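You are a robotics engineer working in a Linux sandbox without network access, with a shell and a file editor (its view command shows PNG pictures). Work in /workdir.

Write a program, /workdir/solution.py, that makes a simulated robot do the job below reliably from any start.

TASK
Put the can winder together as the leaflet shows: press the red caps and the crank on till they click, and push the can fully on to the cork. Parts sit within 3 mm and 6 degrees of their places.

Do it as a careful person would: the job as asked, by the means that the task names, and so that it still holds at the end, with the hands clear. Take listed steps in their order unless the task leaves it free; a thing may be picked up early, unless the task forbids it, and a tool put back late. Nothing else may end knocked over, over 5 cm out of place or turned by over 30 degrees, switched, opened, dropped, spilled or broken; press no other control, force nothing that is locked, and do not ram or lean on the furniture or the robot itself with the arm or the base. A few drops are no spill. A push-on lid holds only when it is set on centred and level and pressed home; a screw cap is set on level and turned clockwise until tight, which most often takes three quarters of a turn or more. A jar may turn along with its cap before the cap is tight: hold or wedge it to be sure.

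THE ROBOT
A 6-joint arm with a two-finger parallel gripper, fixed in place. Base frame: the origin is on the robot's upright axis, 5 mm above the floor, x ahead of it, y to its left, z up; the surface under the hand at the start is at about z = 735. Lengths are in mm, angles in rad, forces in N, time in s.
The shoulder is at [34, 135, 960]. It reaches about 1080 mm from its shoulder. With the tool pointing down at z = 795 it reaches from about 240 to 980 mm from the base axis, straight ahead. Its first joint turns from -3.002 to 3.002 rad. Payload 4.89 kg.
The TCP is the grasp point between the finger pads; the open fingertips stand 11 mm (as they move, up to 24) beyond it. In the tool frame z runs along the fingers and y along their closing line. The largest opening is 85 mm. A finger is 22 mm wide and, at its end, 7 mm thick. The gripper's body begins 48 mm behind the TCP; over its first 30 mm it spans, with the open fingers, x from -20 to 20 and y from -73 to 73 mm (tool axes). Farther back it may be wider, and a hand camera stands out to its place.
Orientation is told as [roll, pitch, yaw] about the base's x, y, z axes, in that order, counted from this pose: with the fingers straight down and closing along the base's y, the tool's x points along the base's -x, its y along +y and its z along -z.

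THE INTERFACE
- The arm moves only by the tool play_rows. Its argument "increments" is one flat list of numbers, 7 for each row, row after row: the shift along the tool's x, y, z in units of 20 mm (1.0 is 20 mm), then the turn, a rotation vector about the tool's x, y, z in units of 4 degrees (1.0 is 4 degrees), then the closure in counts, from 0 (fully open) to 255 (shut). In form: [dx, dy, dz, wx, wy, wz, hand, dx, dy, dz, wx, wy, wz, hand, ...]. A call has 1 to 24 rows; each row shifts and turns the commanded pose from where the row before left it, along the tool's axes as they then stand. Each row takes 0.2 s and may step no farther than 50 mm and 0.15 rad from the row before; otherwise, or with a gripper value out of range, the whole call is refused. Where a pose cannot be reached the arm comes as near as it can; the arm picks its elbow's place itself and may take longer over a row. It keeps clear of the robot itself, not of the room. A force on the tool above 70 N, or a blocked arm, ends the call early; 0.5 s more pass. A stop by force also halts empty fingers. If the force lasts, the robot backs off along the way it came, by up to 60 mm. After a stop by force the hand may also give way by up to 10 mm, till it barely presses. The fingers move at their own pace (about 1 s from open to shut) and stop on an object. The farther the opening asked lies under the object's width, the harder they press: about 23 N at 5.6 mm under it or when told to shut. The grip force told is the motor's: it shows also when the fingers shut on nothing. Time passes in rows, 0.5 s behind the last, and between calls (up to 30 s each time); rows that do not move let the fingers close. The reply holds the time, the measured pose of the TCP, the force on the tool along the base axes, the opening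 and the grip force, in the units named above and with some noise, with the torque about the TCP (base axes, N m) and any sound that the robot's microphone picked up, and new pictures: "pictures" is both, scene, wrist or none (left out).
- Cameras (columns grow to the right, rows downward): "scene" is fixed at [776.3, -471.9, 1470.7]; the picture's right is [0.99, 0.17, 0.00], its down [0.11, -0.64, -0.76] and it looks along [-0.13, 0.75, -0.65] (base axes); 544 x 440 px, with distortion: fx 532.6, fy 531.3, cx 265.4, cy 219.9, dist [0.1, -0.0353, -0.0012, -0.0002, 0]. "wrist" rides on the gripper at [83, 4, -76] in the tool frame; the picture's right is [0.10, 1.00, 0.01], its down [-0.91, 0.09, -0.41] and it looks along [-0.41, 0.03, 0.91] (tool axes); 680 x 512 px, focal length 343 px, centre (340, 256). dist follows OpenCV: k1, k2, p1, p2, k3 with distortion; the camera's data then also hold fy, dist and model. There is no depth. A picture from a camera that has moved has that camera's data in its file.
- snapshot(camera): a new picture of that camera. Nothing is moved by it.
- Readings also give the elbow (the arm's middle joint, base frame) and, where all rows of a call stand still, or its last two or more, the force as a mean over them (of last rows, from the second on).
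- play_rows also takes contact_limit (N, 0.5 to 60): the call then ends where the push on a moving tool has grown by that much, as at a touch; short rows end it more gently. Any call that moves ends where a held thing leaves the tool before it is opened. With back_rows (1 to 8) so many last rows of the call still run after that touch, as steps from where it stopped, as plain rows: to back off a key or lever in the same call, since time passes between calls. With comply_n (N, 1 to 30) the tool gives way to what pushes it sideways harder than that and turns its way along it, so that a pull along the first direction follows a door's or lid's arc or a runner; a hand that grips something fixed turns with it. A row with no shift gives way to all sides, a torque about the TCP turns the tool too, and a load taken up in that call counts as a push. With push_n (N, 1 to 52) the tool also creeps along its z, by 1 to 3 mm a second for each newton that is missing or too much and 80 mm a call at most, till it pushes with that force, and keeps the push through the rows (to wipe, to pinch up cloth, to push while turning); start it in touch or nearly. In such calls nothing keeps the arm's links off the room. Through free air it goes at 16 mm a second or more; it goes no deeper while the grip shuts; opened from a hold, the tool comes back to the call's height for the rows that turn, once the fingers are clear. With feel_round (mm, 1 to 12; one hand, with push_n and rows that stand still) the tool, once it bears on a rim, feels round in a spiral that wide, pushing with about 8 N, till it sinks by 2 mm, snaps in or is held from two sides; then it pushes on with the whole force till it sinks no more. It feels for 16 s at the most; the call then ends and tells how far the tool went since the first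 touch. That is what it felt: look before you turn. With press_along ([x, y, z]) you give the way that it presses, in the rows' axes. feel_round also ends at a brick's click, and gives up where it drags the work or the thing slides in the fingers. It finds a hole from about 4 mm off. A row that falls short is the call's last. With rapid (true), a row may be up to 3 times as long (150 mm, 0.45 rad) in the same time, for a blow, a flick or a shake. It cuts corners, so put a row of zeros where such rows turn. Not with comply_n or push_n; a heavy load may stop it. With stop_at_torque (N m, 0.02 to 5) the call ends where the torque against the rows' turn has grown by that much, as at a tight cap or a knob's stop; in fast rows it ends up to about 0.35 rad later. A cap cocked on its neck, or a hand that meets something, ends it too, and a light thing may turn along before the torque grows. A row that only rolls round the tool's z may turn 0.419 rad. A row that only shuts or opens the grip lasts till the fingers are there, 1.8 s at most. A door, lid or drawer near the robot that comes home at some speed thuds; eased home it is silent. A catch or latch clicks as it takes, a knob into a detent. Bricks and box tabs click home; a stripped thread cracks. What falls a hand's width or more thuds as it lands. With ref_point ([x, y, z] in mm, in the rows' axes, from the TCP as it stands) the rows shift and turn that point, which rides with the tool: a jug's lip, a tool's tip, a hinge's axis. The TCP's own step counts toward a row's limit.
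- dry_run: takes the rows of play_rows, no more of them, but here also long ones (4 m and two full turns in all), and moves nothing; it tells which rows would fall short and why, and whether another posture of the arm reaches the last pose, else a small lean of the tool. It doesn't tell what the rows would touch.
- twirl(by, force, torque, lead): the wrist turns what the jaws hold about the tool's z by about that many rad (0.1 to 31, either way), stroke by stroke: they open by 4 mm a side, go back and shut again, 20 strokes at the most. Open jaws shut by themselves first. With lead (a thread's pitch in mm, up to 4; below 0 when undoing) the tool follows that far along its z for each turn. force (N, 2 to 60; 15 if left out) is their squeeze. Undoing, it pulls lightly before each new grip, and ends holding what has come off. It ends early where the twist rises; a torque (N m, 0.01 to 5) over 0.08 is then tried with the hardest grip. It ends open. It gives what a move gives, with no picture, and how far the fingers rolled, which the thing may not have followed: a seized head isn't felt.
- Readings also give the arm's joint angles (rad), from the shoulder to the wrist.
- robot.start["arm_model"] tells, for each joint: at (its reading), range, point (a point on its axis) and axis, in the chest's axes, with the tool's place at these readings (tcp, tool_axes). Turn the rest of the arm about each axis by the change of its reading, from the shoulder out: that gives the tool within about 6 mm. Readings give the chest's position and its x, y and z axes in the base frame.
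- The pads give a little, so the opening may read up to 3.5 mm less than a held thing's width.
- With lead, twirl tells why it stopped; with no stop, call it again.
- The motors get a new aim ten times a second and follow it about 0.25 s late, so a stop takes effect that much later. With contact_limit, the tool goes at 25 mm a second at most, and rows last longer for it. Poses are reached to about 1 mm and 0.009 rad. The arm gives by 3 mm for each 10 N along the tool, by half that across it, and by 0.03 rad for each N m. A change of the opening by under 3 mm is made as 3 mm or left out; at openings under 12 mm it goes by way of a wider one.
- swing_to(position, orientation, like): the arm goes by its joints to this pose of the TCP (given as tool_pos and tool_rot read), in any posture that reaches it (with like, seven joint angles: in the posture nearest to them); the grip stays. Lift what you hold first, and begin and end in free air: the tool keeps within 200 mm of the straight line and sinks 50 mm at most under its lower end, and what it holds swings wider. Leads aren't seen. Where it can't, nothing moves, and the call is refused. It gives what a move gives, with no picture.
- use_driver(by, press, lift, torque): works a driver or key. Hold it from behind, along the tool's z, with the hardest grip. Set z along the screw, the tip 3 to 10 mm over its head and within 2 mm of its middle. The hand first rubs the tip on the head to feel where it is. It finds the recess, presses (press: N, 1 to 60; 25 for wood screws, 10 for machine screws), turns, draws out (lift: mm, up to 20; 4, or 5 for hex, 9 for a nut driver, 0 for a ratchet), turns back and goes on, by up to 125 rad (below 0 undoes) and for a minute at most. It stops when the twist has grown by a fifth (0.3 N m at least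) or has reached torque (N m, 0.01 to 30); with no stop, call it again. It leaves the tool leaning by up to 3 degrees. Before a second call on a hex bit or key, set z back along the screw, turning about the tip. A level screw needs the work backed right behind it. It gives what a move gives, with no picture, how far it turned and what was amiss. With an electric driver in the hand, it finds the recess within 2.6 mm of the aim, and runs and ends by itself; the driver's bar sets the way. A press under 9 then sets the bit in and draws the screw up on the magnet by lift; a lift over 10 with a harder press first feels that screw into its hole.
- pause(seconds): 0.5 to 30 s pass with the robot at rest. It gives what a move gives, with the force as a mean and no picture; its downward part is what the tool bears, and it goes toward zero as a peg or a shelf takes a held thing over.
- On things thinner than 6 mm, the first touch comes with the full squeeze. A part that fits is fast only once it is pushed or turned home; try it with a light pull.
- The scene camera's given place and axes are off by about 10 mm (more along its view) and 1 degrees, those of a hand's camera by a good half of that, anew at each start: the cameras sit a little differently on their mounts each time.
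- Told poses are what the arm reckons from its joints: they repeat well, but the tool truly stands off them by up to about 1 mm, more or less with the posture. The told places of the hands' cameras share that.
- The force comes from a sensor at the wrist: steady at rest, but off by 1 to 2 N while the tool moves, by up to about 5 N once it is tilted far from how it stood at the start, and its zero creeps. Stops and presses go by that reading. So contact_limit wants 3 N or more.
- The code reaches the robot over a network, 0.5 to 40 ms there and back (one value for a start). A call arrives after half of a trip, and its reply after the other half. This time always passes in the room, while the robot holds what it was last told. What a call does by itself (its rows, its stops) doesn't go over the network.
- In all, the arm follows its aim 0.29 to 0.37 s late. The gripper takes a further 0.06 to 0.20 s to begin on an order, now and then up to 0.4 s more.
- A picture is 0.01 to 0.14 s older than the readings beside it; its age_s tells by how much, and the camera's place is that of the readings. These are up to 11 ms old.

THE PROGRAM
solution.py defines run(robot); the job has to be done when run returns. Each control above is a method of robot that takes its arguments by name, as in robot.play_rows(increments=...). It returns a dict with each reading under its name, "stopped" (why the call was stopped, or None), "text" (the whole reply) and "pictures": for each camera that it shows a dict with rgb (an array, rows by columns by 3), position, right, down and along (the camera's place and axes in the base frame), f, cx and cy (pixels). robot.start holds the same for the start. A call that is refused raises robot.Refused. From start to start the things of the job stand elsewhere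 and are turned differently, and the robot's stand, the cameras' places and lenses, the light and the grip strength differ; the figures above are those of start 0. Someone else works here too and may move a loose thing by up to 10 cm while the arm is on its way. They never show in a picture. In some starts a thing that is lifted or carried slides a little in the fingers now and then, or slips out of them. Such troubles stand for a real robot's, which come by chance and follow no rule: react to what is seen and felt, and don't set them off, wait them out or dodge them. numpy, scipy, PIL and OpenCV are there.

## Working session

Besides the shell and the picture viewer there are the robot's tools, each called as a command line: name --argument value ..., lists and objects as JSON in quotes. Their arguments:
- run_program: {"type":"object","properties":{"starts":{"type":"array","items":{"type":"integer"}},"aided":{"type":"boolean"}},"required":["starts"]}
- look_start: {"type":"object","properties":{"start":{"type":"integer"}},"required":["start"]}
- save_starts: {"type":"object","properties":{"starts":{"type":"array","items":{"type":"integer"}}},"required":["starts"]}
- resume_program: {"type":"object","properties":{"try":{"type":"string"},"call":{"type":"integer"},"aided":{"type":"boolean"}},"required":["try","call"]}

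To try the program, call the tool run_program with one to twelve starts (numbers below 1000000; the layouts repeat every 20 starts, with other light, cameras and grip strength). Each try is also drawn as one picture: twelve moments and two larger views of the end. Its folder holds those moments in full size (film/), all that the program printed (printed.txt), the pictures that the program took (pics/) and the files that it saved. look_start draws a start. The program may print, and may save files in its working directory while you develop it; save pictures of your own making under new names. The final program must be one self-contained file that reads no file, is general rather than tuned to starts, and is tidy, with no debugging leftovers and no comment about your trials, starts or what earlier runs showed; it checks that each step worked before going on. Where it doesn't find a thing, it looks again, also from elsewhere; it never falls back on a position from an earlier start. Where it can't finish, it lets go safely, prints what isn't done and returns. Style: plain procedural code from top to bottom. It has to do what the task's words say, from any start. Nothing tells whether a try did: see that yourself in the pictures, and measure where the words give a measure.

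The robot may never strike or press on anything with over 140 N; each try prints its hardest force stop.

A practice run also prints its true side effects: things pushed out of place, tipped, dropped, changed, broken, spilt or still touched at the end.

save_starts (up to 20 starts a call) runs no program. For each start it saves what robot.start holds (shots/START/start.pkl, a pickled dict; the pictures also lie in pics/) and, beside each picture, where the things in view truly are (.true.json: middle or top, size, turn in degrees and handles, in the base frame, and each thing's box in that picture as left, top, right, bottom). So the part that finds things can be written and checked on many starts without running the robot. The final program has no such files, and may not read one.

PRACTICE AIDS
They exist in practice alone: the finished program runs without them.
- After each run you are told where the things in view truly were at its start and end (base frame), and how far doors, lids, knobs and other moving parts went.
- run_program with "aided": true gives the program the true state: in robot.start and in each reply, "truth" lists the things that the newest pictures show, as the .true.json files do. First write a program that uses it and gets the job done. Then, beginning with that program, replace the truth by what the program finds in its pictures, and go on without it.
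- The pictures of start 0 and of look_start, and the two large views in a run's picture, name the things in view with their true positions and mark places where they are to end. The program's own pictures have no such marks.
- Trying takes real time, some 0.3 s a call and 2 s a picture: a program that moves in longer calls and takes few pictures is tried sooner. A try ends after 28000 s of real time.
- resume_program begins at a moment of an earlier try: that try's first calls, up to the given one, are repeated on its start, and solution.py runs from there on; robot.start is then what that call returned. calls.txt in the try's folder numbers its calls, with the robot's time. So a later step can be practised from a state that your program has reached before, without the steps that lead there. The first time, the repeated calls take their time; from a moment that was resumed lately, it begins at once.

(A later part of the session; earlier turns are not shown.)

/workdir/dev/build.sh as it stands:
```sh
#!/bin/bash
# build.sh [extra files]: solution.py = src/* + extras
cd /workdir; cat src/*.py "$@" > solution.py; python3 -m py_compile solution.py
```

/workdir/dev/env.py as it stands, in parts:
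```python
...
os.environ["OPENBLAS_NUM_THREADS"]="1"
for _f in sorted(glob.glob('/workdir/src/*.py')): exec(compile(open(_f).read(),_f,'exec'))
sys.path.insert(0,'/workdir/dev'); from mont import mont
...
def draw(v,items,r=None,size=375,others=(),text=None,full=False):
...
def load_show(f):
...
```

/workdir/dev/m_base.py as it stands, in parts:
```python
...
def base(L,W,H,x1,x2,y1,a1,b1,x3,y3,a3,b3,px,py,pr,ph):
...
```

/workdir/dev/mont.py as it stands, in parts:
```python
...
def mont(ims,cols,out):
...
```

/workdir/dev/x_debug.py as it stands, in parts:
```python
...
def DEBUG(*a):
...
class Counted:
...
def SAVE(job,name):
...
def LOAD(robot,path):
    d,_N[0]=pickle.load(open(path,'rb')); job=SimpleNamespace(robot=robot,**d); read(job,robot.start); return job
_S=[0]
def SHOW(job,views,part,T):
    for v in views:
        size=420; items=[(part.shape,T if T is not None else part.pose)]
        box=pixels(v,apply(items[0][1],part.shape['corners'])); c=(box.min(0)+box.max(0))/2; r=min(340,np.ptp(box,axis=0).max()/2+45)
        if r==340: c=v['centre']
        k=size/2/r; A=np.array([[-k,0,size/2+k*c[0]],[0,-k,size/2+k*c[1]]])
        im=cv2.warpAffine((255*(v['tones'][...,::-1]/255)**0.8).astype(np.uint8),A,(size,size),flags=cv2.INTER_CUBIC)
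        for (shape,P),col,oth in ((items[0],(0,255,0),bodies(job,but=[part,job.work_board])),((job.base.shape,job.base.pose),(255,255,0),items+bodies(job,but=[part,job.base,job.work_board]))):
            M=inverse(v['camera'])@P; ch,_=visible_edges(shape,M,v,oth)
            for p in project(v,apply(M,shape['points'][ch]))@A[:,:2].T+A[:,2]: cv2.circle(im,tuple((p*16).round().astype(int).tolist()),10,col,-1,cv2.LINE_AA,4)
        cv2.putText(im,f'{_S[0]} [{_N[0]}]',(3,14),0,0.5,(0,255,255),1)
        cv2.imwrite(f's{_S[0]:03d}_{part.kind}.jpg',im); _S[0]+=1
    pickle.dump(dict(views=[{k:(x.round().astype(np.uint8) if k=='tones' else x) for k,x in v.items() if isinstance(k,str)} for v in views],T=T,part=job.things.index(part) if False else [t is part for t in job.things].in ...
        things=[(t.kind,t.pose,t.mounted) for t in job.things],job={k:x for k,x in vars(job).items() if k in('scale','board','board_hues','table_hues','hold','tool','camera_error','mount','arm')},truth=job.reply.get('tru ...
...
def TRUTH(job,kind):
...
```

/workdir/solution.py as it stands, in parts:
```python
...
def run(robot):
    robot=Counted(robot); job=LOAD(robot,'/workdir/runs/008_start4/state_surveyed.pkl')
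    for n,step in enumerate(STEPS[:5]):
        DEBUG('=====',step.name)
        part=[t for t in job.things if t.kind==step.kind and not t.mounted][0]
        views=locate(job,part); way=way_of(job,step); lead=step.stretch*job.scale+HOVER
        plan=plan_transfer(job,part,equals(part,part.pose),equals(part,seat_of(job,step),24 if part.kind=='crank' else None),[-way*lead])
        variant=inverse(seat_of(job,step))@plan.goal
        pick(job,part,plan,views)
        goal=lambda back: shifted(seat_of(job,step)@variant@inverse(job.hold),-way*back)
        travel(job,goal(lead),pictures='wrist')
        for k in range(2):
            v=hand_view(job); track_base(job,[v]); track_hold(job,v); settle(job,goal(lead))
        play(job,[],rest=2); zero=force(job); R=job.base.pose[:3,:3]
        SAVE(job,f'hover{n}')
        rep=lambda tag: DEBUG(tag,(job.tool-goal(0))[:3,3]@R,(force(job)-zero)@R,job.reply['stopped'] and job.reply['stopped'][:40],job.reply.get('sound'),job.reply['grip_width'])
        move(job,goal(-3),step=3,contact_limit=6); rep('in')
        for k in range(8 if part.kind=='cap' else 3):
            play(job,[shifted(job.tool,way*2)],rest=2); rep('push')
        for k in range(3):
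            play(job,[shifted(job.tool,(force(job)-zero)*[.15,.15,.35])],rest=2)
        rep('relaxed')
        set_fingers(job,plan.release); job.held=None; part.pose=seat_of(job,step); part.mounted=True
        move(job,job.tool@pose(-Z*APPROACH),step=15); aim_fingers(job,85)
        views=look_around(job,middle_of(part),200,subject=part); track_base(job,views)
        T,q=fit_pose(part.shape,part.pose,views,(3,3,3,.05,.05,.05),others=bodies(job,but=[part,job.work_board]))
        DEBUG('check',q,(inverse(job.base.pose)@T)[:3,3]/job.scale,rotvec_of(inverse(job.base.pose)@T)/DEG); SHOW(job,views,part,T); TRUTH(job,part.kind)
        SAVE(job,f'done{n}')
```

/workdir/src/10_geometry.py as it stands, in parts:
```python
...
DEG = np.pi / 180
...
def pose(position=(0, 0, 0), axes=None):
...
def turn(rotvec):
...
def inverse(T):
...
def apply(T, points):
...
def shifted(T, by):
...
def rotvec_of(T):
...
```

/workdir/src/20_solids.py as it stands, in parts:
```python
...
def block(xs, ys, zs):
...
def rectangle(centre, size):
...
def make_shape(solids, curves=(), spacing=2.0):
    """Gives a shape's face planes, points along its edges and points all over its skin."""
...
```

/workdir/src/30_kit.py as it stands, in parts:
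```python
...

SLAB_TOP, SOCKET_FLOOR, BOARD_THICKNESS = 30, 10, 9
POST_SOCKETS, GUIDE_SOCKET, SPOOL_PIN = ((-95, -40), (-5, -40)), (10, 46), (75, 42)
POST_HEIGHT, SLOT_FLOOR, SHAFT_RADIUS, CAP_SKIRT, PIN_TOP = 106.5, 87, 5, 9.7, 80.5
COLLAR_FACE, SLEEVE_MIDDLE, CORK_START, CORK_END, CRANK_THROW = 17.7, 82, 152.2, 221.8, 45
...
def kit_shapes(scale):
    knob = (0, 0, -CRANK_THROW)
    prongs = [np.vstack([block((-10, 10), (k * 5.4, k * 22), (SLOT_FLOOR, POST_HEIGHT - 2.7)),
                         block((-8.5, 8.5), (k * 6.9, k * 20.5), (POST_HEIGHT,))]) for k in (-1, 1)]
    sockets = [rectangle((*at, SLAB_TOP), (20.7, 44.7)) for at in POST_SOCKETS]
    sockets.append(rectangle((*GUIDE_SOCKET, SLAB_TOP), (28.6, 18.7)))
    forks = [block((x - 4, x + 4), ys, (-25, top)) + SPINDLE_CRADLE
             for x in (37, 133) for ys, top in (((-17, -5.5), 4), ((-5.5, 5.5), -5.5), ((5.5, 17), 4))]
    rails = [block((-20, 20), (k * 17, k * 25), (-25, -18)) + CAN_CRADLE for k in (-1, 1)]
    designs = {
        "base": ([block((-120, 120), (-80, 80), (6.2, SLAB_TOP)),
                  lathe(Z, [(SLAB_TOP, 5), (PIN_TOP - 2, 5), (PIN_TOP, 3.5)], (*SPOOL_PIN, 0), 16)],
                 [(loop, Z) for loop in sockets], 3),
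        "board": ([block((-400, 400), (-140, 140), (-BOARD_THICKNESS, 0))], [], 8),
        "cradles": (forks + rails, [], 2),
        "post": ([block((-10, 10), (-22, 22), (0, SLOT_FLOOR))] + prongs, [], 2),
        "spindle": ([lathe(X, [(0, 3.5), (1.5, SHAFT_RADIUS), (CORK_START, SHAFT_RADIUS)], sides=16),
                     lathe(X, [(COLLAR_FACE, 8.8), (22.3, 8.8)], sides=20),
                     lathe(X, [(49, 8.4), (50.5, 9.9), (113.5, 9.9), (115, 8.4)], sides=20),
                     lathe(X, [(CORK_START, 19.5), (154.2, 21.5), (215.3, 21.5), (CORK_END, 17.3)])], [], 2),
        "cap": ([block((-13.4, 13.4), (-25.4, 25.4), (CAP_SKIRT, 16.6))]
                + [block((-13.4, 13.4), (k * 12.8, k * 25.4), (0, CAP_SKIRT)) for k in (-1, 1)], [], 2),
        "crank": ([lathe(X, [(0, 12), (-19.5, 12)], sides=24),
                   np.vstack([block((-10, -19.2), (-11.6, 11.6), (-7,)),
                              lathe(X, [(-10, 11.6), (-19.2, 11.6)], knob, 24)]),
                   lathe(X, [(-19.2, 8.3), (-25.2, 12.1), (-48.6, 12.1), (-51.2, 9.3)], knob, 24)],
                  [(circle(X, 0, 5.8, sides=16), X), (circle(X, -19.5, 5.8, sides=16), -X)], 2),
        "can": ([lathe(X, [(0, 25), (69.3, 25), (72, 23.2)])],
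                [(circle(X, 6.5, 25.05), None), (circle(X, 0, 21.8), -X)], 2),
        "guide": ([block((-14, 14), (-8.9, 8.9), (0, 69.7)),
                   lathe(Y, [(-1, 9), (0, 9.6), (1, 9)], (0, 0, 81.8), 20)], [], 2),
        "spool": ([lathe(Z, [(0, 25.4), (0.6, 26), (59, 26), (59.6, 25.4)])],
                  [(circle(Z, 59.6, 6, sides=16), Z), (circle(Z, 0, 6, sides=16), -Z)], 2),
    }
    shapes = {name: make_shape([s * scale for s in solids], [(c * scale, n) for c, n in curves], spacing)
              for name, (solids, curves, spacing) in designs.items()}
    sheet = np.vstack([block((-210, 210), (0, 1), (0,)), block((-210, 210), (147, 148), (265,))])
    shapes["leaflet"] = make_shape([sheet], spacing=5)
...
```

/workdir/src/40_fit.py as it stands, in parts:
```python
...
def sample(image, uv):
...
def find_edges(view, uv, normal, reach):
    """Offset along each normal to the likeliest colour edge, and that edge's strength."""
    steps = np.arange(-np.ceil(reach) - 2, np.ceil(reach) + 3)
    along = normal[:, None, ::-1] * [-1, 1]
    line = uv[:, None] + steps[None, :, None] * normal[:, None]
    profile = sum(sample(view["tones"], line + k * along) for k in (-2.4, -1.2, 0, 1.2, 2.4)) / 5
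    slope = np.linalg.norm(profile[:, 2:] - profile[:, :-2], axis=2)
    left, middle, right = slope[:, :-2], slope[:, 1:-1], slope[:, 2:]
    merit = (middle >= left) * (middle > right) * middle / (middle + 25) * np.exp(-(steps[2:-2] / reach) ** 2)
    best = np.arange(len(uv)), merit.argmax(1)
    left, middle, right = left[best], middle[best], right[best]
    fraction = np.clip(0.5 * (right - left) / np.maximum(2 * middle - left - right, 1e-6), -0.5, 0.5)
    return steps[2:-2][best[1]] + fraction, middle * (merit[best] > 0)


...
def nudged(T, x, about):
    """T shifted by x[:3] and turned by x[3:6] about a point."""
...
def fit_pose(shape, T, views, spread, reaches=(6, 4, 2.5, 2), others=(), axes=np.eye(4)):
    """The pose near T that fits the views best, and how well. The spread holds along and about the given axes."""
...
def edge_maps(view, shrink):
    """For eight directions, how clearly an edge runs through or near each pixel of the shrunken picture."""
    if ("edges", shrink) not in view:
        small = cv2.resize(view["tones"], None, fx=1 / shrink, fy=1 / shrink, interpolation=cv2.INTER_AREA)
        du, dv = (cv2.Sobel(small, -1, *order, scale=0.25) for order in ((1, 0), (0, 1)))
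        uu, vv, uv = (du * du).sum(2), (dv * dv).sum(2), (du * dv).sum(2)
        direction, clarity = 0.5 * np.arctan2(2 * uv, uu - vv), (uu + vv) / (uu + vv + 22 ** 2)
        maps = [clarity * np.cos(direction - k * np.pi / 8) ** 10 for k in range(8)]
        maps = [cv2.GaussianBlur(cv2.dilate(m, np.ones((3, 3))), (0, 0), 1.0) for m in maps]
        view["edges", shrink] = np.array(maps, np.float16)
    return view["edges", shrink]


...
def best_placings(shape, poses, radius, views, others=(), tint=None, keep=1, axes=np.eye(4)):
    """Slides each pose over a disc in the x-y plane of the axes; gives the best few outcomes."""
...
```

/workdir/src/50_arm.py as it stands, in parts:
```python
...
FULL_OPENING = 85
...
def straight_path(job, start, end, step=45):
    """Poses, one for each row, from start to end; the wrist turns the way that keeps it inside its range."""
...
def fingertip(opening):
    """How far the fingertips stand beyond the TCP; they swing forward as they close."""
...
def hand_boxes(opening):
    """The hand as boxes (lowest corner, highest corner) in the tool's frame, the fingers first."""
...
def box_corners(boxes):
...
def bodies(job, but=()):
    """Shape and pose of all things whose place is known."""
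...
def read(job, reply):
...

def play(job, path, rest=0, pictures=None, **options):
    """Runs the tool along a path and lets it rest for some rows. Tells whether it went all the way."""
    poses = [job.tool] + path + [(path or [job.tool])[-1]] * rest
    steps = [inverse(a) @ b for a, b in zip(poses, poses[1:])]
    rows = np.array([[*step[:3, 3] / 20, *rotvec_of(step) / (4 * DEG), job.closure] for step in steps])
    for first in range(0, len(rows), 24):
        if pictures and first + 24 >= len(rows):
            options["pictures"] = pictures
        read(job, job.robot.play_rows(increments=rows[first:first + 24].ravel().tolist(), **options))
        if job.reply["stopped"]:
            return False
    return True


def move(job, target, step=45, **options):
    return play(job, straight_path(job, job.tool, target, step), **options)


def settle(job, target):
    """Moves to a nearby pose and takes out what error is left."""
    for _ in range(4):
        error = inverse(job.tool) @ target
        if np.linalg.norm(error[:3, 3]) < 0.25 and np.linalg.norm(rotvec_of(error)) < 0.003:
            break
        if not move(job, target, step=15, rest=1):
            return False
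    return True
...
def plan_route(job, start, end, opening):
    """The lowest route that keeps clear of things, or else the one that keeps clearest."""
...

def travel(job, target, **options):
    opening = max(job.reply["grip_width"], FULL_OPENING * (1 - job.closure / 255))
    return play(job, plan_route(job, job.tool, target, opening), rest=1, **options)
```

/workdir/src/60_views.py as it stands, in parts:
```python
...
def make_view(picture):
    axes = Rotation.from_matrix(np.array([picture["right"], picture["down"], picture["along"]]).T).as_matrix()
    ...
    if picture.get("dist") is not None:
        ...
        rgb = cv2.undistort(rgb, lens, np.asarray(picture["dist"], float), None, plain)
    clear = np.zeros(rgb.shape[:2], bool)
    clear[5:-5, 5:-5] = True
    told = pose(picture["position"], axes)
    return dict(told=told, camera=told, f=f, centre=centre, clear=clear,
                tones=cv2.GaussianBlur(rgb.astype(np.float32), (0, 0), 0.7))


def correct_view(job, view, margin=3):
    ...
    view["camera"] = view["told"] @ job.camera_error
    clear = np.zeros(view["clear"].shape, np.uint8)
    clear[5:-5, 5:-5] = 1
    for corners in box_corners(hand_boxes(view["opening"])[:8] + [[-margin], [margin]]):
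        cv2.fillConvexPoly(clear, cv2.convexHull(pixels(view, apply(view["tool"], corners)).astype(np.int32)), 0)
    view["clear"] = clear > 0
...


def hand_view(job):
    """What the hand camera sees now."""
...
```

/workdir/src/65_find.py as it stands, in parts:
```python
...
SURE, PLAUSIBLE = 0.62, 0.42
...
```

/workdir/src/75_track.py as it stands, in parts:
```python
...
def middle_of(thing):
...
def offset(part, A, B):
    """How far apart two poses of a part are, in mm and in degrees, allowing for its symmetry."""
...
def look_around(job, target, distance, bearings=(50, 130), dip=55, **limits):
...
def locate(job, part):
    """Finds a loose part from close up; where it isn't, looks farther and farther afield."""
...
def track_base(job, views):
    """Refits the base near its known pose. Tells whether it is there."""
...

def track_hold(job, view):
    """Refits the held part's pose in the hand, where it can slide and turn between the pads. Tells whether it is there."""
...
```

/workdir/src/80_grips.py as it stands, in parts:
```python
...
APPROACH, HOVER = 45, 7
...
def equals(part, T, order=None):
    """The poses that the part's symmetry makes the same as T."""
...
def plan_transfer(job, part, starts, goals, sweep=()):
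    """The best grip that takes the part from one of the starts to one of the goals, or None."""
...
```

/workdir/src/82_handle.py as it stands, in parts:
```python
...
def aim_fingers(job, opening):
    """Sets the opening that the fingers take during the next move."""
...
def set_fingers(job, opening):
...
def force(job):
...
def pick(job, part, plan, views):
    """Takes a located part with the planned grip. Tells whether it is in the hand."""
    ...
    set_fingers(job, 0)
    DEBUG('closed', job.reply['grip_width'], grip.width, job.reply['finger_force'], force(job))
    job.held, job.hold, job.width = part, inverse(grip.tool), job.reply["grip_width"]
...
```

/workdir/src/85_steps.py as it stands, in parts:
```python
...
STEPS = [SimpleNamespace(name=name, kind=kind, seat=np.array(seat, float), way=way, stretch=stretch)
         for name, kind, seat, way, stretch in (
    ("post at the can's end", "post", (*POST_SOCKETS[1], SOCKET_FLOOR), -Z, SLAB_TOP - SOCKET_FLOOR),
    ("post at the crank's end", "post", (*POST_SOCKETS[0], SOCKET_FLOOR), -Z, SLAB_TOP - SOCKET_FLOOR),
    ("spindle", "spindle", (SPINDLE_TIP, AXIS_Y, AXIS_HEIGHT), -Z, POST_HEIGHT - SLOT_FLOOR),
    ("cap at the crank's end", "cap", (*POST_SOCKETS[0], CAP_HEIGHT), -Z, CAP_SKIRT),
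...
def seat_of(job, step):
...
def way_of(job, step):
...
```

View /workdir/view/a.png

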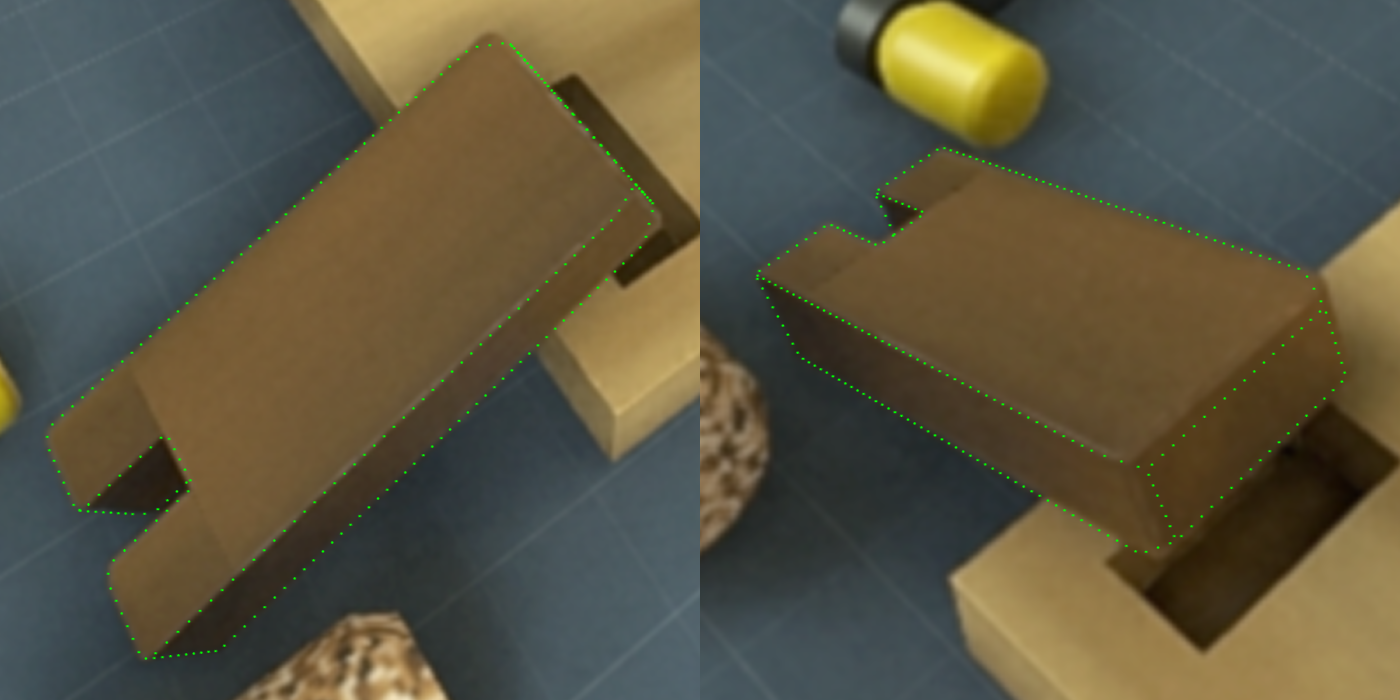

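```bash
cd /workdir && cat > dev/ed.py <<'EOF'
import glob
def sub(old,new,count=1):
    hits=[f for f in sorted(glob.glob('/workdir/src/*.py')) if old in open(f).read()]
    assert len(hits)==1 or (count==0 and hits),(old,hits)
    for f in hits:
        s=open(f).read(); assert count==0 or s.count(old)==count,(old,s.count(old))
        open(f,'w').write(s.replace(old,new))
def func(name,new):
    import re
    hits=[f for f in sorted(glob.glob('/workdir/src/*.py')) if f'\ndef {name}(' in open(f).read()]
    assert len(hits)==1,(name,hits)
    s=open(hits[0]).read(); a=s.index(f'\ndef {name}(')+1; b=s.find('\n\n\n',a); b=len(s)-1 if b<0 else b
    new=new.strip('\n')
    open(hits[0],'w').write(s[:a]+new+s[b:] if new else s[:a-3]+s[b:])
EOF
cd dev && cat > t.py <<'EOF'
from ed import *
sub("SLAB_TOP, SOCKET_FLOOR, BOARD_THICKNESS = 30, 10, 9","SLAB_TOP, SOCKET_FLOOR, BOARD_THICKNESS = 30, 12, 9")
sub("= 106.5, 87, 5, 9.7, 80.5","= 107.5, 87.7, 5, 9.7, 80.5")
sub('''"post": ([block((-10, 10), (-22, 22), (0, SLOT_FLOOR))] + prongs''','''"post": ([np.vstack([block((-7.5, 7.5), (-19.5, 19.5), (0,)), block((-10, 10), (-22, 22), (3, SLOT_FLOOR))])]
                 + prongs''')
sub('''"guide": ([block((-14, 14), (-8.9, 8.9), (0, 69.7)),''','''"guide": ([np.vstack([block((-11.5, 11.5), (-6.4, 6.4), (0,)), block((-14, 14), (-8.9, 8.9), (3, 69.7))]),''')
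sub('''    profile = sum(sample(view["tones"], line + k * along) for k in (-2.4, -1.2, 0, 1.2, 2.4)) / 5
    slope = np.linalg.norm(profile[:, 2:] - profile[:, :-2], axis=2)
''','''    profiles = np.array([sum(sample(layer["tones"], line + k * along) for k in (-2.4, -1.2, 0, 1.2, 2.4)) / 5
                         for layer in view.get("layers", [view])])
    slope = np.linalg.norm(profiles[:, :, 2:] - profiles[:, :, :-2], axis=3).min(0)
''')
sub('''    if ("edges", shrink) not in view:
''','''    if "layers" in view:
        view["edges", shrink] = np.min([edge_maps(layer, shrink) for layer in view["layers"]], axis=0)
    if ("edges", shrink) not in view:
''')
sub('''    if "layers" in view:
''','''    if ("edges", shrink) not in view and "layers" in view:
''')
func('play','''
def play(job, path, rest=0, pictures=None, **options):
    """Runs the tool's commanded pose along a path and lets it rest for some rows. Tells whether it went all the way."""
    poses = [job.aim] + path + [(path or [job.aim])[-1]] * rest
    steps = [inverse(a) @ b for a, b in zip(poses, poses[1:])]
    rows = np.array([[*step[:3, 3] / 20, *rotvec_of(step) / (4 * DEG), job.closure] for step in steps])
    for first in range(0, len(rows), 24):
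        if pictures and first + 24 >= len(rows):
            options["pictures"] = pictures
        read(job, job.robot.play_rows(increments=rows[first:first + 24].ravel().tolist(), **options))
        if job.reply["stopped"]:
            job.aim = job.tool
            return False
    job.aim = poses[-1]
    return True
''')
func('move','''
def move(job, target, step=45, **options):
    return play(job, straight_path(job, job.aim, target, step), **options)


def trim_aim(job):
    """In free air the tool stands about where it is commanded; this keeps the reckoning of that pose true."""
    error = inverse(job.aim) @ job.tool
    distance, angle = np.linalg.norm(error[:3, 3]), np.linalg.norm(rotvec_of(error))
    share = 0.35 if distance < 1.5 and angle < 0.015 else 1
    job.aim = job.aim @ pose(share * error[:3, 3]) @ turn(share * rotvec_of(error))
''')
func('settle','''
def settle(job, target, point=(0, 0, 20)):
    """Moves through free air to a nearby pose, until a point that rides with the tool is just where it should be."""
    for _ in range(4):
        if np.linalg.norm(apply(job.tool, point) - apply(target, point)) < 0.5 and abs(job.tool - target)[:3, :3].max() < 0.01:
            break
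        move(job, target, step=15, rest=1)
        trim_aim(job)
''')
func('travel','''
def travel(job, target, **options):
    opening = max(job.reply["grip_width"], FULL_OPENING * (1 - job.closure / 255))
    arrived = play(job, plan_route(job, job.aim, target, opening), rest=1, **options)
    trim_aim(job)
    return arrived
''')
func('track_hold','''
def track_hold(job, views):
    """Refits the held part's pose in the hand, where it can slide and turn between the pads. Tells whether it is there.

    Only edges that lie on the same pixels in all the views count; those of the background move."""
    view = dict(views[-1], layers=views)
    shape, tool = job.held.shape, view["tool"]
    expected = tool @ job.hold
    fits = [fit_pose(shape, expected, [view], (1, 0.5, 1, 0.01, 0.02, 0.01), (6, 4, 2.5, 2), axes=tool)]
    poses = [nudged(expected, np.r_[0, 0, 0, tool[:3, 1] * angle * DEG], apply(tool, Z * 10)) for angle in range(-45, 46, 3)]
    slid = [fit_pose(shape, T, [view], (2, 0.5, 2, 0.01, 0.04, 0.01), (9, 6, 4, 2.5, 2), axes=tool)
            for T in best_placings(shape, poses, 24, [view], keep=8, axes=tool @ turn(X * np.pi / 2))]
    T, quality = max(fits + [(T, quality - 0.04) for T, quality in slid], key=lambda fit: fit[1])
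    DEBUG('hold', fits[0][1], max(q for _, q in slid), (apply(T, shape['middle']) - apply(expected, shape['middle'])) @ tool[:3, :3], rotvec_of(inverse(tool) @ T @ inverse(job.hold)) / DEG)
    SHOW(job, views[-1:], job.held, T, views)
    if quality > PLAUSIBLE:
        job.hold = inverse(tool) @ T
    return quality > PLAUSIBLE
''')
EOF
python3 t.py; cd ..
sed -i "s/^def SHOW(job,views,part,T):/def SHOW(job,views,part,T,allv=None):/; s/for v in views\],T=T/for v in allv or views],T=T/; s/read(job,robot.start); return job/read(job,robot.start); job.aim=d.get('aim',job.tool); job.shapes=kit_shapes(job.scale); [setattr(t,'shape',job.shapes[t.kind]) for t in job.things]; return job/" dev/x_debug.py
cat > dev/x_exp2.py <<'EOF'


def run(robot):
    robot=Counted(robot); job=LOAD(robot,'/workdir/runs/009_start4/state_done0.pkl')
    for n,step in list(enumerate(STEPS))[1:5]:
        DEBUG('=====',step.name)
        part=[t for t in job.things if t.kind==step.kind and not t.mounted][0]
        views=locate(job,part); way=way_of(job,step); lead=step.stretch*job.scale+HOVER
        plan=plan_transfer(job,part,equals(part,part.pose),equals(part,seat_of(job,step),24 if part.kind=='crank' else None),[-way*lead])
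        variant=inverse(seat_of(job,step))@plan.goal
        pick(job,part,plan,views)
        goal=lambda back: shifted(seat_of(job,step)@variant@inverse(job.hold),-way*back)
        travel(job,shifted(goal(lead+25),goal(0)[:3,:3]@(18,18,0)*(1,1,0)),pictures='wrist'); V=[hand_view(job)]
        travel(job,goal(lead+12),pictures='wrist'); V+=[hand_view(job)]
        track_hold(job,V); track_base(job,V[1:]); settle(job,goal(lead))
        play(job,[],rest=2); zero=force(job); R=job.base.pose[:3,:3]
        SAVE(job,f'hover{n}')
        rep=lambda tag: DEBUG(tag,(job.tool-goal(0))[:3,3]@R,(force(job)-zero)@R,job.reply['stopped'] and job.reply['stopped'][:20],[k for k in job.reply['text'].split('\n') if 'click' in k or 'sound' in k],job.reply['grip_width'])
        move(job,goal(-3),step=3,contact_limit=6); rep('in')
        for k in range(9 if part.kind=='cap' else 1):
            play(job,[shifted(job.aim,way*2)],rest=2); rep('push')
        move(job,job.tool,rest=2)
        rep('relaxed')
        set_fingers(job,plan.release); job.held=None; part.pose=seat_of(job,step); part.mounted=True
        move(job,job.tool@pose(-Z*APPROACH),step=15); aim_fingers(job,85)
        views=look_around(job,middle_of(part),200,subject=part); track_base(job,views)
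        T,q=fit_pose(part.shape,part.pose,views,(3,3,3,.05,.05,.05),others=bodies(job,but=[part,job.work_board]))
        DEBUG('check',q,(inverse(job.base.pose)@T)[:3,3]/job.scale,rotvec_of(inverse(job.base.pose)@T)/DEG); SHOW(job,views,part,T); TRUTH(job,part.kind)
        SAVE(job,f'done{n}')
EOF
dev/build.sh dev/x_debug.py dev/x_exp2.py; grep saved runs/009_start4/log.txt | head -3; sed -n '1,3p;41,43p' runs/009_start4/calls.txt | cut -c1-150
```

```text
[30] saved hover0
[41] saved done0
[62] saved hover1
1 2.5 s play_rows
2 5.0 s play_rows
3 7.7 s play_rows
41 78.9 s play_rows
42 80.9 s play_rows
43 84.2 s play_rows
```

resume_program --try "009_start4" --call 41 --aided true

```text
start 4: the program ran to its end; ended at 269 s after 102 calls; force stops 0; side effects: winder clip was dropped, not set down; picture: runs/010_start4/film.png
truly, at the start (base frame, mm): slotted post middle [620.0, -373.0, 796.0], turned 127.0 degrees; slotted post middle [508.0, -284.0, 796.0], turned -5.0 degrees; winder spindle middle [519.0, 130.0, 769.0], turned -177.0 degrees; edged can middle [548.0, -358.0, 769.0], turned 3.0 degrees; twine spool middle [618.0, -305.0, 774.0], turned 88.0 degrees; green twine guide middle [613.0, -425.0, 789.0], turned -139.0 degrees; red post cap middle [689.0, 197.0, 753.0], turned -95.0 degrees; red post cap middle [697.0, 279.0, 750.0], turned -41.0 degrees; crank middle [636.0, 96.0, 756.0], turned 11.0 degrees; winder base middle [626.0, -127.0, 783.0], turned -87.0 degrees; blue work board middle [616.0, -118.0, 755.0], turned -87.0 degrees; can winder leaflet middle [864.0, -120.0, 869.0], turned -87.0 degrees
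truly, at the end (base frame, mm): slotted post middle [589.0, -124.0, 807.0], turned 93.0 degrees; slotted post middle [585.0, -39.0, 807.0], turned -87.0 degrees; winder spindle middle [588.0, -109.0, 844.0], turned -176.0 degrees; edged can middle [548.0, -358.0, 769.0], turned 3.0 degrees; twine spool middle [618.0, -305.0, 774.0], turned 88.0 degrees; green twine guide middle [613.0, -425.0, 789.0], turned -138.0 degrees; red post cap middle [599.0, 25.0, 753.0], turned -98.0 degrees; red post cap middle [589.0, -124.0, 858.0], turned -87.0 degrees; crank middle [636.0, 96.0, 756.0], turned 11.0 degrees; winder base middle [626.0, -127.0, 783.0], turned -87.0 degrees; blue work board middle [616.0, -118.0, 755.0], turned -87.0 degrees; can winder leaflet middle [864.0, -120.0, 869.0], turned -87.0 degrees
```

```bash
cd /workdir && R=$(ls -d runs/* | tail -1); grep -v -e search -e 'saved hov' -e locate -e pregrasp -e 'at grasp' -e ' base ' $R/log.txt | cut -c1-140; python3 dev/mont.py view/a.png 6 $(ls $R/s0*.jpg | sed -n '4p;9,12p;15,18p;22,24p' | sed 's/$/:0,0,420,420,0.7/')
```

```text
[41] ===== post at the crank's end
[46] closed 41.6 41.73 53.5 [-0.55 -0.22 -0.01]
[47] lifted 41.6 [-0.64  0.04 -0.91]
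[49] hold 0.75 0.75 [ 0.08 -0.18  0.  ] [ 0.12  0.47 -0.04]
[53] in [-0.04  0.34 -0.28] [-0.31 -0.3   1.25] stopped in row 9: th [] 41.6
[54] push [ 0.06  0.34 -0.38] [-0.41 -1.24  5.78] None [] 41.6
[55] relaxed [-0.04  0.34 -0.28] [-0.39 -0.29  1.28] None [] 41.6
[59] check 0.82 [-94.14 -39.7   11.49] [-0.01 -0.14 -0.2 ]
[59]   truth post [ -4.68 -39.9   65.7 ] 180.33 [19.0, 42.0, 102.0] [ 11.93 119.47] {'tilt': 0}
[59]   truth post [-94.39 -39.93  65.7 ] 0.33 [19.0, 42.0, 102.0] [ 11.93 119.47] {'tilt': 0}
[59] saved done1
[59] ===== spindle
[68] closed 18.4 18.78 53.8 [ 0.69  0.13 -0.46]
[69] lifted 18.4 [-0.2  -0.13 -4.56]
[71] hold 0.78 0.72 [ 0.01 -0.22 -0.06] [0.   0.12 0.07]
[77] in [0.01 0.71 0.55] [ 0.42 -0.37  1.09] stopped in row 10: t [] 18.4
[78] push [0.01 0.61 0.45] [ 0.42 -0.96  6.04] None [] 18.4
[79] relaxed [-0.09  0.61  0.45] [ 0.46 -0.25  1.68] None [] 18.4
[83] check 0.69 [-131.89  -39.52  104.71] [-0.11 -0.06  0.03]
[83]   truth spindle [-20.86 -38.83 104.69] -89.78 [41.0, 41.0, 211.0] [ 80.44 129.99] {'tilt': 90}
[83] saved done2
[83] ===== cap at the crank's end
[92] closed 48.3 48.18 52.0 [-0.42  0.32  0.03]
[93] lifted 48.3 [-0.34  0.22 -0.57]
[96] hold 0.71 0.82 [-17.66   0.    14.47] [  0.01 -39.09   0.  ]
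[102] in [ 0.22 -0.82 -3.16] [ 0.08 -0.05  0.17] None [] 48.3
[103] push [ 0.31 -0.92 -5.26] [-0.44 -0.06  0.25] None [] 48.3
[104] push [ 0.42 -0.83 -6.96] [-0.57 -0.1   1.31] None [] 48.3
[105] push [ 0.72 -0.84 -6.96] [-0.75 -0.56  6.29] None [] 48.3
[106] push [ 1.33 -0.67 -6.86] [-1.3  -1.33 12.26] None [] 48.3
[107] push [ 1.25 -0.27 -6.96] [-1.16 -2.55 18.2 ] None [] 48.3
[108] push [ 1.35 -0.17 -6.96] [-1.09 -2.62 24.06] None [] 48.3
[109] push [ 1.76  0.01 -7.26] [-1.76 -3.5  30.03] None [] 48.3
[110] push [ 2.17  0.09 -7.26] [-2.51 -4.34 35.94] None [] 48.3
[111] push [ 2.87  0.15 -7.36] [-3.2  -5.09 42.17] None [] 48.3
[112] relaxed [ 3.87  0.11 -6.76] [-1.27 -0.68  5.79] None [] 48.3
[116] check 0.27 [-95.   -39.7  107.14] [-1.2  -0.41  0.16]
[116]   truth cap [-161.39  -20.67    8.67] -10.74 [26.0, 48.0, 16.0] [ 0.24 17.11] {'tilt': 180}
[116]   truth cap [-423.94   95.33    5.51] 45.26 [26.0, 48.0, 16.0] [-9.25 19.22] {'tilt': 11}
[116] saved done3
[116] ===== cap at the can's end
[123] closed 48.3 48.18 52.1 [0.08 0.31 0.27]
[124] lifted 48.3 [ 0.23  0.28 -0.81]
[126] hold 0.7 0.63 [ 0.07 -0.01  0.34] [ 0.07 -0.07 -0.08]
[129] in [-0.33  0.11  1.32] [0.14 0.   0.76] stopped in row 7: th [] 48.3
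[130] push [-0.12  0.3   1.22] [ 0.02 -0.28  4.77] None [] 48.3
[131] push [0.38 0.38 1.22] [-0.27 -0.81  9.45] None [] 48.3
[132] push [0.79 0.46 1.02] [-0.43 -0.12 13.97] None [] 48.3
[133] push [1.11 0.94 0.92] [-0.77 -0.55 18.74] None [] 48.3
[134] push [1.2  0.64 0.02] [-2.11 -2.09 21.7 ] None [] 48.3
[135] push [1.4  0.73 0.02] [-2.51 -2.23 26.04] None [] 48.3
[136] push [1.61 0.92 0.02] [-3.3  -3.03 30.93] None [] 48.3
[137] push [1.4  0.83 0.02] [-3.54 -1.84 35.44] None [] 48.3
[138] push [1.61 1.02 0.02] [-4.59 -4.81 40.52] None [] 48.3
[139] relaxed [2.4  0.68 0.32] [-2.38  0.87  1.9 ] None [] 48.3
[143] check 0.84 [ -4.58 -39.65 109.97] [-0.42 -0.02 -0.04]
[143]   truth cap [-161.45  -20.72    8.7 ] -10.75 [26.0, 48.0, 16.0] [ 0.27 17.14] {'tilt': 180}
[143]   truth cap [ -5.05 -38.79 119.4 ] 0.25 [26.0, 48.0, 16.0] [109.91 127.84] {'tilt': 0}
[143] saved done4
```

View /workdir/view/a.png

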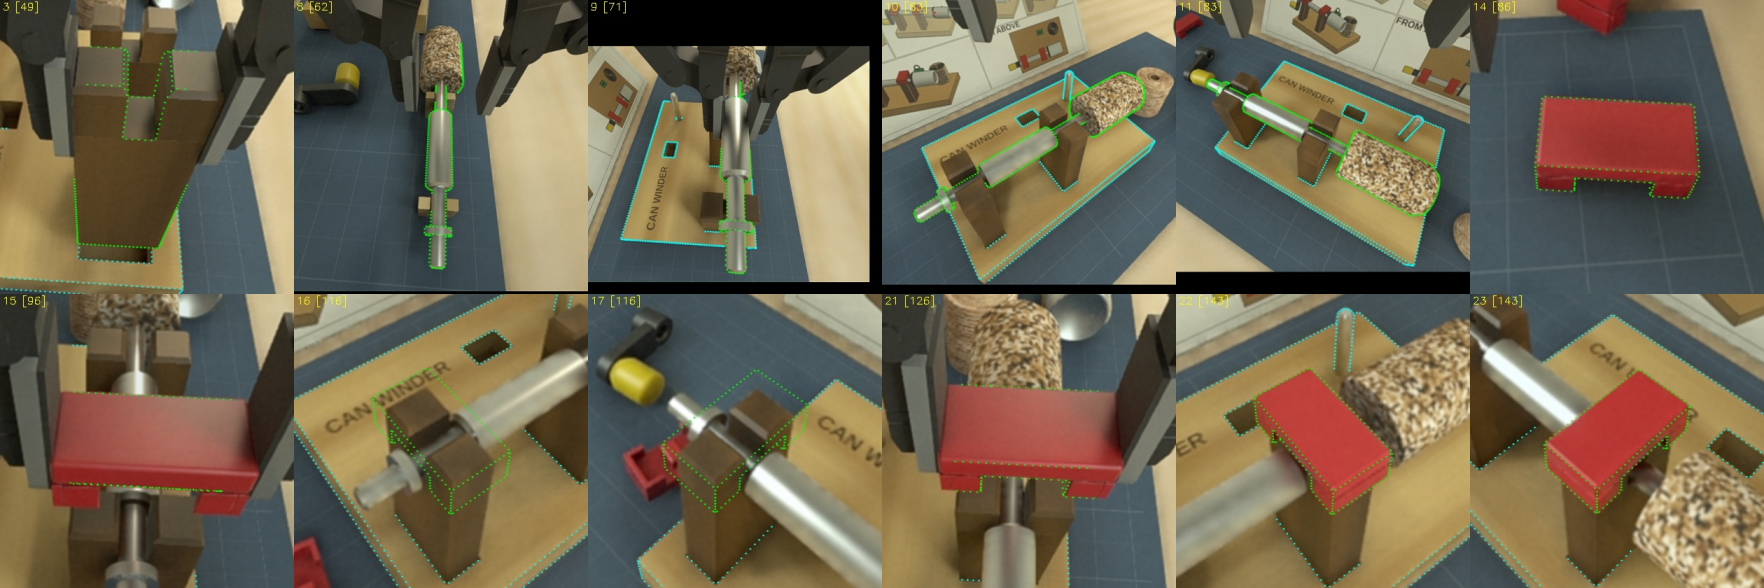

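```bash
cd /workdir && R=runs/010_start4; grep -E '^\[(113|134)\]' $R/replies.txt | sed 's/t: .*finger_force/.../'; grep -ci -e click -e thud -e heard -e microph $R/replies.txt; cd dev; cat > t.py <<'EOF'
from env import *
ims=[]
VV=[]
for f in('d017_cap','d023_cap'):
    job,V,p,T,tr=load_show(f'/workdir/runs/010_start4/{f}.pkl'); VV+=V
P=job.base.pose@pose(np.array((-161.4,-20.7,17))*job.scale)@turn(-Z*10.7*DEG)@turn(X*np.pi)
for v in VV[1::2]: ims.append(draw(v,[(p.shape,P)],size=420))
for v in VV[2:]: ims.append(draw(v,[(p.shape,T)],size=420))
mont(ims,4,'../view/a.png')
EOF
python3 t.py
```

```text
[113] play_rows {} 2 ...: 0.0 | heard: thud
[134] play_rows {} 3 ...: 51.9 | heard: snap
2
```

View /workdir/view/a.png

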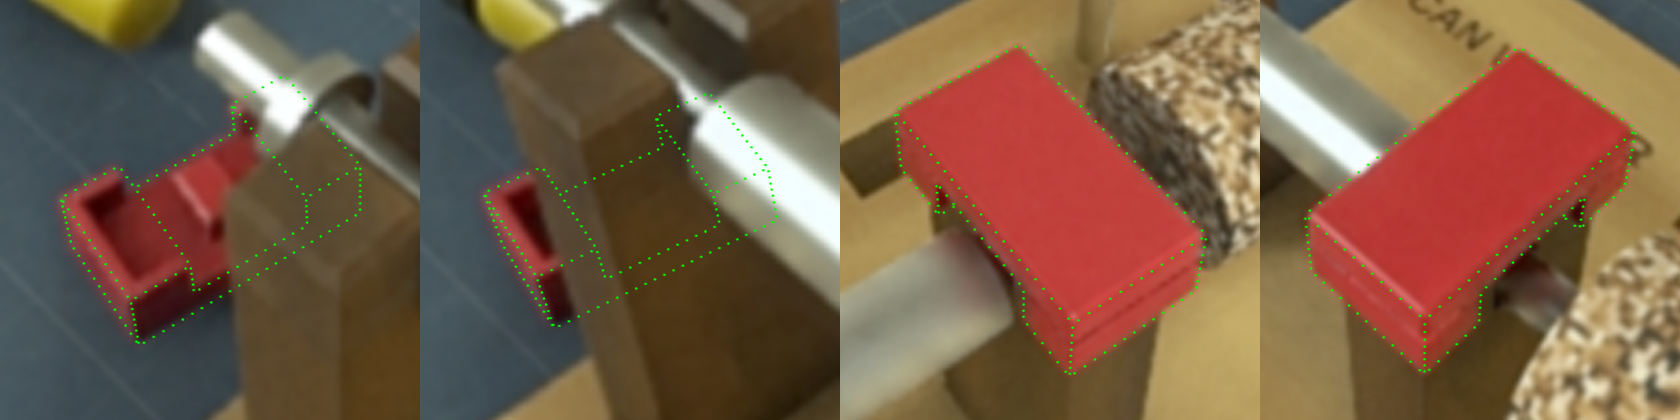

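```bash
cd /workdir/dev && cat > t.py <<'EOF'
from ed import *
sub('''        "cap": ([block((-13.4, 13.4), (-25.4, 25.4), (CAP_SKIRT, 16.6))]
                + [block((-13.4, 13.4), (k * 12.8, k * 25.4), (0, CAP_SKIRT)) for k in (-1, 1)], [], 2),
''','''        "cap": ([block((-13.4, 13.4), (-25.4, 25.4), (CAP_SKIRT, 16.8)), block((-10, 10), (-4.6, 4.6), (3.5, CAP_SKIRT))]
                + walls, [], 2),
''')
sub('''    sockets = [rectangle((*at''','''    walls = [block(xs, (k * inner, k * 25.4), (0, CAP_SKIRT)) for k in (-1, 1)
             for xs, inner in (((-13.4, -10.4), 12.8), ((-10.4, 10.4), 22.4), ((10.4, 13.4), 12.8))]
    sockets = [rectangle((*at''')
sub('''    clear = np.zeros(rgb.shape[:2], bool)
    clear[5:-5, 5:-5] = True
''','''    frame = np.zeros(rgb.shape[:2], bool)
    frame[5:-5, 5:-5] = True
''')
sub("centre=centre, clear=clear,","centre=centre, frame=frame, clear=frame,")
sub('''    clear = np.zeros(view["clear"].shape, np.uint8)
    clear[5:-5, 5:-5] = 1
''','''    clear = view["frame"].astype(np.uint8)
''')
func('track_hold','''
def track_hold(job, views):
    """Refits the held part's pose in the hand, where it can slide and turn between the pads. Tells whether it is there.

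    Only edges that lie on the same pixels in all the views count; those of the background move."""
    view = dict(views[-1], layers=views, clear=views[-1]["frame"])
    part, tool = job.held, view["tool"]
    fingers = [(make_shape(list(box_corners(hand_boxes(view["opening"] + 2)[:8])), spacing=50), tool)]
    expected, pads = tool @ job.hold, apply(tool, Z * (fingertip(view["opening"]) - 10))
    turned = [nudged(expected, np.r_[0, 0, 0, tool[:3, 1] * angle * DEG], pads) for angle in range(-60, 61, 3)]
    fits = []
    for T in [expected] + best_placings(part.shape, turned, 20, [view], fingers, keep=10, axes=tool @ turn(X * np.pi / 2)):
        spread, reaches = ((1, 0.5, 1, 0.01, 0.02, 0.01), (5, 4, 2.5, 2)) if T is expected else ((2, 0.5, 2, 0.01, 0.04, 0.01), (9, 6, 4, 2.5, 2))
        T, quality = fit_pose(part.shape, T, [view], spread, reaches, fingers, tool)
        fits.append((quality - 0.02 * np.sqrt(sum(offset(part, T, expected))), quality, T))
    _, quality, T = max(fits, key=lambda fit: fit[0])
    DEBUG('hold', fits[0][1], max(f[1] for f in fits[1:]), (apply(T, part.shape['middle']) - apply(expected, part.shape['middle'])) @ tool[:3, :3], rotvec_of(inverse(tool) @ T @ inverse(job.hold)) / DEG)
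    SHOW(job, [dict(views[-1], clear=view['clear'])], job.held, T, views)
    if quality > PLAUSIBLE:
        job.hold = inverse(tool) @ T
    return quality > PLAUSIBLE
''')
EOF
python3 t.py; cd ..
sed -i "s#009_start4/state_done0#010_start4/state_done2#; s/\[1:5\]/[3:9]/; s/\[k for k in job.reply\['text'\].*'sound' in k\]/job.reply.get('heard')/; s/for k in range(9 if part.kind=='cap' else 1):/for k in range(9 if part.kind in('cap','crank','can') else 1):\n            if job.reply.get('heard') or np.linalg.norm(force(job)-zero)>35: break/" dev/x_exp2.py
dev/build.sh dev/x_debug.py dev/x_exp2.py
```

```text
(no output)
```

resume_program --try "010_start4" --call 83 --aided true

```text
start 4: the program ran to its end; ended at 440 s after 140 calls; force stops 0; side effects: none; picture: runs/011_start4/film.png
truly, at the start (base frame, mm): slotted post middle [620.0, -373.0, 796.0], turned 127.0 degrees; slotted post middle [508.0, -284.0, 796.0], turned -5.0 degrees; winder spindle middle [519.0, 130.0, 769.0], turned -177.0 degrees; edged can middle [548.0, -358.0, 769.0], turned 3.0 degrees; twine spool middle [618.0, -305.0, 774.0], turned 88.0 degrees; green twine guide middle [613.0, -425.0, 789.0], turned -139.0 degrees; red post cap middle [689.0, 197.0, 753.0], turned -95.0 degrees; red post cap middle [697.0, 279.0, 750.0], turned -41.0 degrees; crank middle [636.0, 96.0, 756.0], turned 11.0 degrees; winder base middle [626.0, -127.0, 783.0], turned -87.0 degrees; blue work board middle [616.0, -118.0, 755.0], turned -87.0 degrees; can winder leaflet middle [864.0, -120.0, 869.0], turned -87.0 degrees
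truly, at the end (base frame, mm): slotted post middle [586.0, -121.0, 807.0], turned 92.0 degrees; slotted post middle [584.0, -33.0, 807.0], turned -89.0 degrees; winder spindle middle [585.0, -100.0, 845.0], turned 2.0 degrees; edged can middle [587.0, -175.0, 844.0], turned 0.0 degrees; twine spool middle [666.0, -194.0, 802.0], turned 72.0 degrees; green twine guide middle [668.0, -132.0, 800.0], turned -89.0 degrees; red post cap middle [584.0, -31.0, 859.0], turned 91.0 degrees; red post cap middle [586.0, -121.0, 858.0], turned -88.0 degrees; crank middle [577.0, 13.0, 825.0], turned 0.0 degrees; winder base middle [624.0, -124.0, 783.0], turned -89.0 degrees; blue work board middle [616.0, -117.0, 755.0], turned -87.0 degrees; can winder leaflet middle [864.0, -120.0, 869.0], turned -87.0 degrees
```

```bash
cd /workdir && R=$(ls -d runs/* | tail -1); grep -e hold -e snap $R/log.txt | head -4;  sed -n '/= crank/,$p' $R/log.txt | grep -v -e search -e 'at grasp' -e closed | cut -c1-140; python3 dev/mont.py view/a.png 6 $(ls $R/s0*.jpg | sed -n '15,18p;21,24p;28p;30p;34p;36p' | sed 's/$/:0,0,420,420,0.7/')
```

```text
[93] hold 0.59 0.67 [-0.46  0.12 -0.13] [ 0.    2.72 -0.  ]
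[106] push [-1.13  1.25  0.18] [-2.41 -4.79 29.83] None snap 48.3
[119] hold 0.54 0.56 [-0.6  -0.11  0.58] [ 0.07 -0.75 -0.1 ]
[127] push [ 0.68  0.61 -0.86] [-0.74 -1.4  20.89] None snap 48.3
[132] ===== crank
[134] locate crank near 0.77 [0.5 0.1]
[135] pregrasp 0.7 [0.4 0.1]
[142] lifted 65.3 [ 0.62  0.26 -0.37]
[145] hold 0.66 0.67 [-0.23  0.12  0.52] [-0.07 -0.61 -0.  ]
[145] base 0.89 [-0.01  0.3  -0.03] 0.03
[150] saved hover5
[151] in [-6.98 -0.08  0.37] [-0.14 -0.12  0.49] stopped in row 8: th None 65.3
[152] push [-4.57 -0.1  -0.13] [-0.52  0.14  2.39] None None 65.3
[153] push [-3.45  0.34 -0.13] [-0.24 -0.24  0.96] None None 65.3
[154] push [-0.96  0.12 -0.13] [-0.84 -0.01  0.8 ] None None 65.3
[155] push [ 0.74  0.04 -0.03] [-0.86  0.4   0.75] None None 65.3
[156] push [ 2.93 -0.17  0.17] [-1.29  0.57  1.07] None None 65.3
[157] push [ 4.92 -0.36  0.37] [-1.3   0.83  1.32] None None 65.3
[158] push [ 6.44 -0.14  0.77] [-3.4   0.72  4.2 ] None snap 65.3
[159] relaxed [ 6.04 -0.02  0.57] [-2.52  0.49  3.19] None None 65.3
[163] base 0.93 [-0.32 -0.12  0.26] -0.08
[163] check 0.33 [-114.83  -40.55  105.74] [ 0.27 -1.64 -0.54]
[163]   truth crank [-141.32  -46.07   83.37] 90.3 [65.0, 23.0, 49.0] [ 46.46 120.27] {'tilt': 90}
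[163] saved done5
[163] ===== can
[165] locate can near 0.81 [0.4 0.1]
[166] pregrasp 0.88 [0.2 0.1]
[169] lifted 46.7 [-0.67 -0.02 -0.58]
[172] hold 0.74 0.74 [-0.18  0.29 -0.08] [0.01 0.04 0.05]
[172] base 0.94 [ 0.2  -0.24 -0.  ] -0.01
[174] saved hover6
[176] in [-1.8   0.26 -0.39] [ 2.36 -0.61 -1.77] None None 46.7
[177] push [-4.01  0.26 -0.49] [ 2.01 -0.29 -1.14] None None 46.7
[178] push [-5.7   0.34 -0.69] [ 3.23 -0.39 -0.3 ] None None 46.7
[179] push [-6.49  0.58 -0.29] [ 6.44 -0.2  -0.34] None None 46.7
[180] push [-8.41  0.37 -0.19] [ 7.61  0.08 -0.75] None None 46.7
[181] push [-9.11  0.4   0.21] [10.14  0.12 -0.43] None None 46.7
[182] push [-10.23  -0.05   1.11] [13.68  0.18 -0.34] None None 46.7
[183] push [-10.9    0.48   1.31] [17.21 -0.07  0.55] None None 46.7
[184] push [-12.92   0.28   1.61] [17.28 -0.    0.59] None None 46.7
[185] push [-15.23   0.09   0.91] [17.05  0.08  0.78] None pop 46.7
[186] relaxed [-13.21   0.39   1.11] [ 6.86 -0.28 -0.98] None None 46.7
[188] base 0.0 [0. 0. 0.] 0.0
[188] check 0.0 [ 20.2 -40.  104.7] [-0.  0.  0.]
[188]   truth can [ 48.59 -43.16 104.46] 86.31 [47.0, 47.0, 68.0] [ 77.04 131.87] {'tilt': 90}
[188] saved done6
[188] ===== twine guide
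[190] locate guide near 0.77 [1.6 1.6]
[191] pregrasp 0.78 [0.4 0. ]
[195] lifted 26.4 [-0.34 -0.2  -0.8 ]
[197] hold 0.56 0.64 [-2.81 -0.6   3.09] [-0.31  3.31 -0.04]
[197] base 0.92 [-3.04 -1.54 -0.04] -1.29
[199] saved hover7
[200] in [ 0.47  1.19 -2.45] [-0.41  2.23  1.77] None None 26.4
[201] push [ 0.17  1.3  -3.15] [0.69 1.76 4.13] None None 26.4
[202] relaxed [ 0.27  1.4  -3.35] [0.3  0.51 1.01] None None 26.4
[206] base 0.93 [ 0.02 -0.23 -0.15] -0.02
[206] check 0.78 [10.11 46.53 11.89] [ 0.21 -0.12 -0.42]
[206]   truth guide [ 9.43 46.37 58.27] -0.38 [27.0, 17.0, 87.0] [ 11.88 103.6 ] {'tilt': 0}
[206] saved done7
[206] ===== spool
[208] locate spool near 0.87 [1.2 0. ]
[209] pregrasp 0.85 [0.1 0. ]
[213] lifted 49.3 [-0.57 -0.76 -0.98]
[215] hold 0.63 0.66 [-0.76 -0.24  0.26] [ 0.02 -0.17  0.01]
[215] base 0.91 [-0.09  0.21  0.03] -0.01
[218] saved hover8
[219] in [-0.14 -0.1  -0.53] [-1.11 -1.49  4.9 ] None None 49.3
[220] push [-0.03 -0.   -0.53] [-1.16 -2.42  9.43] None None 49.3
[221] relaxed [-0.03  0.1  -0.53] [0.12 0.14 0.97] None None 49.3
[223] base 0.0 [0. 0. 0.] -0.0
[223] check 0.0 [75. 42. 30.] [ 0.  0. -0.]
[223]   truth spool [74.82 42.48 60.35] 160.63 [49.0, 49.0, 57.0] [29.78 89.87] {'tilt': 0}
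[223] saved done8
```

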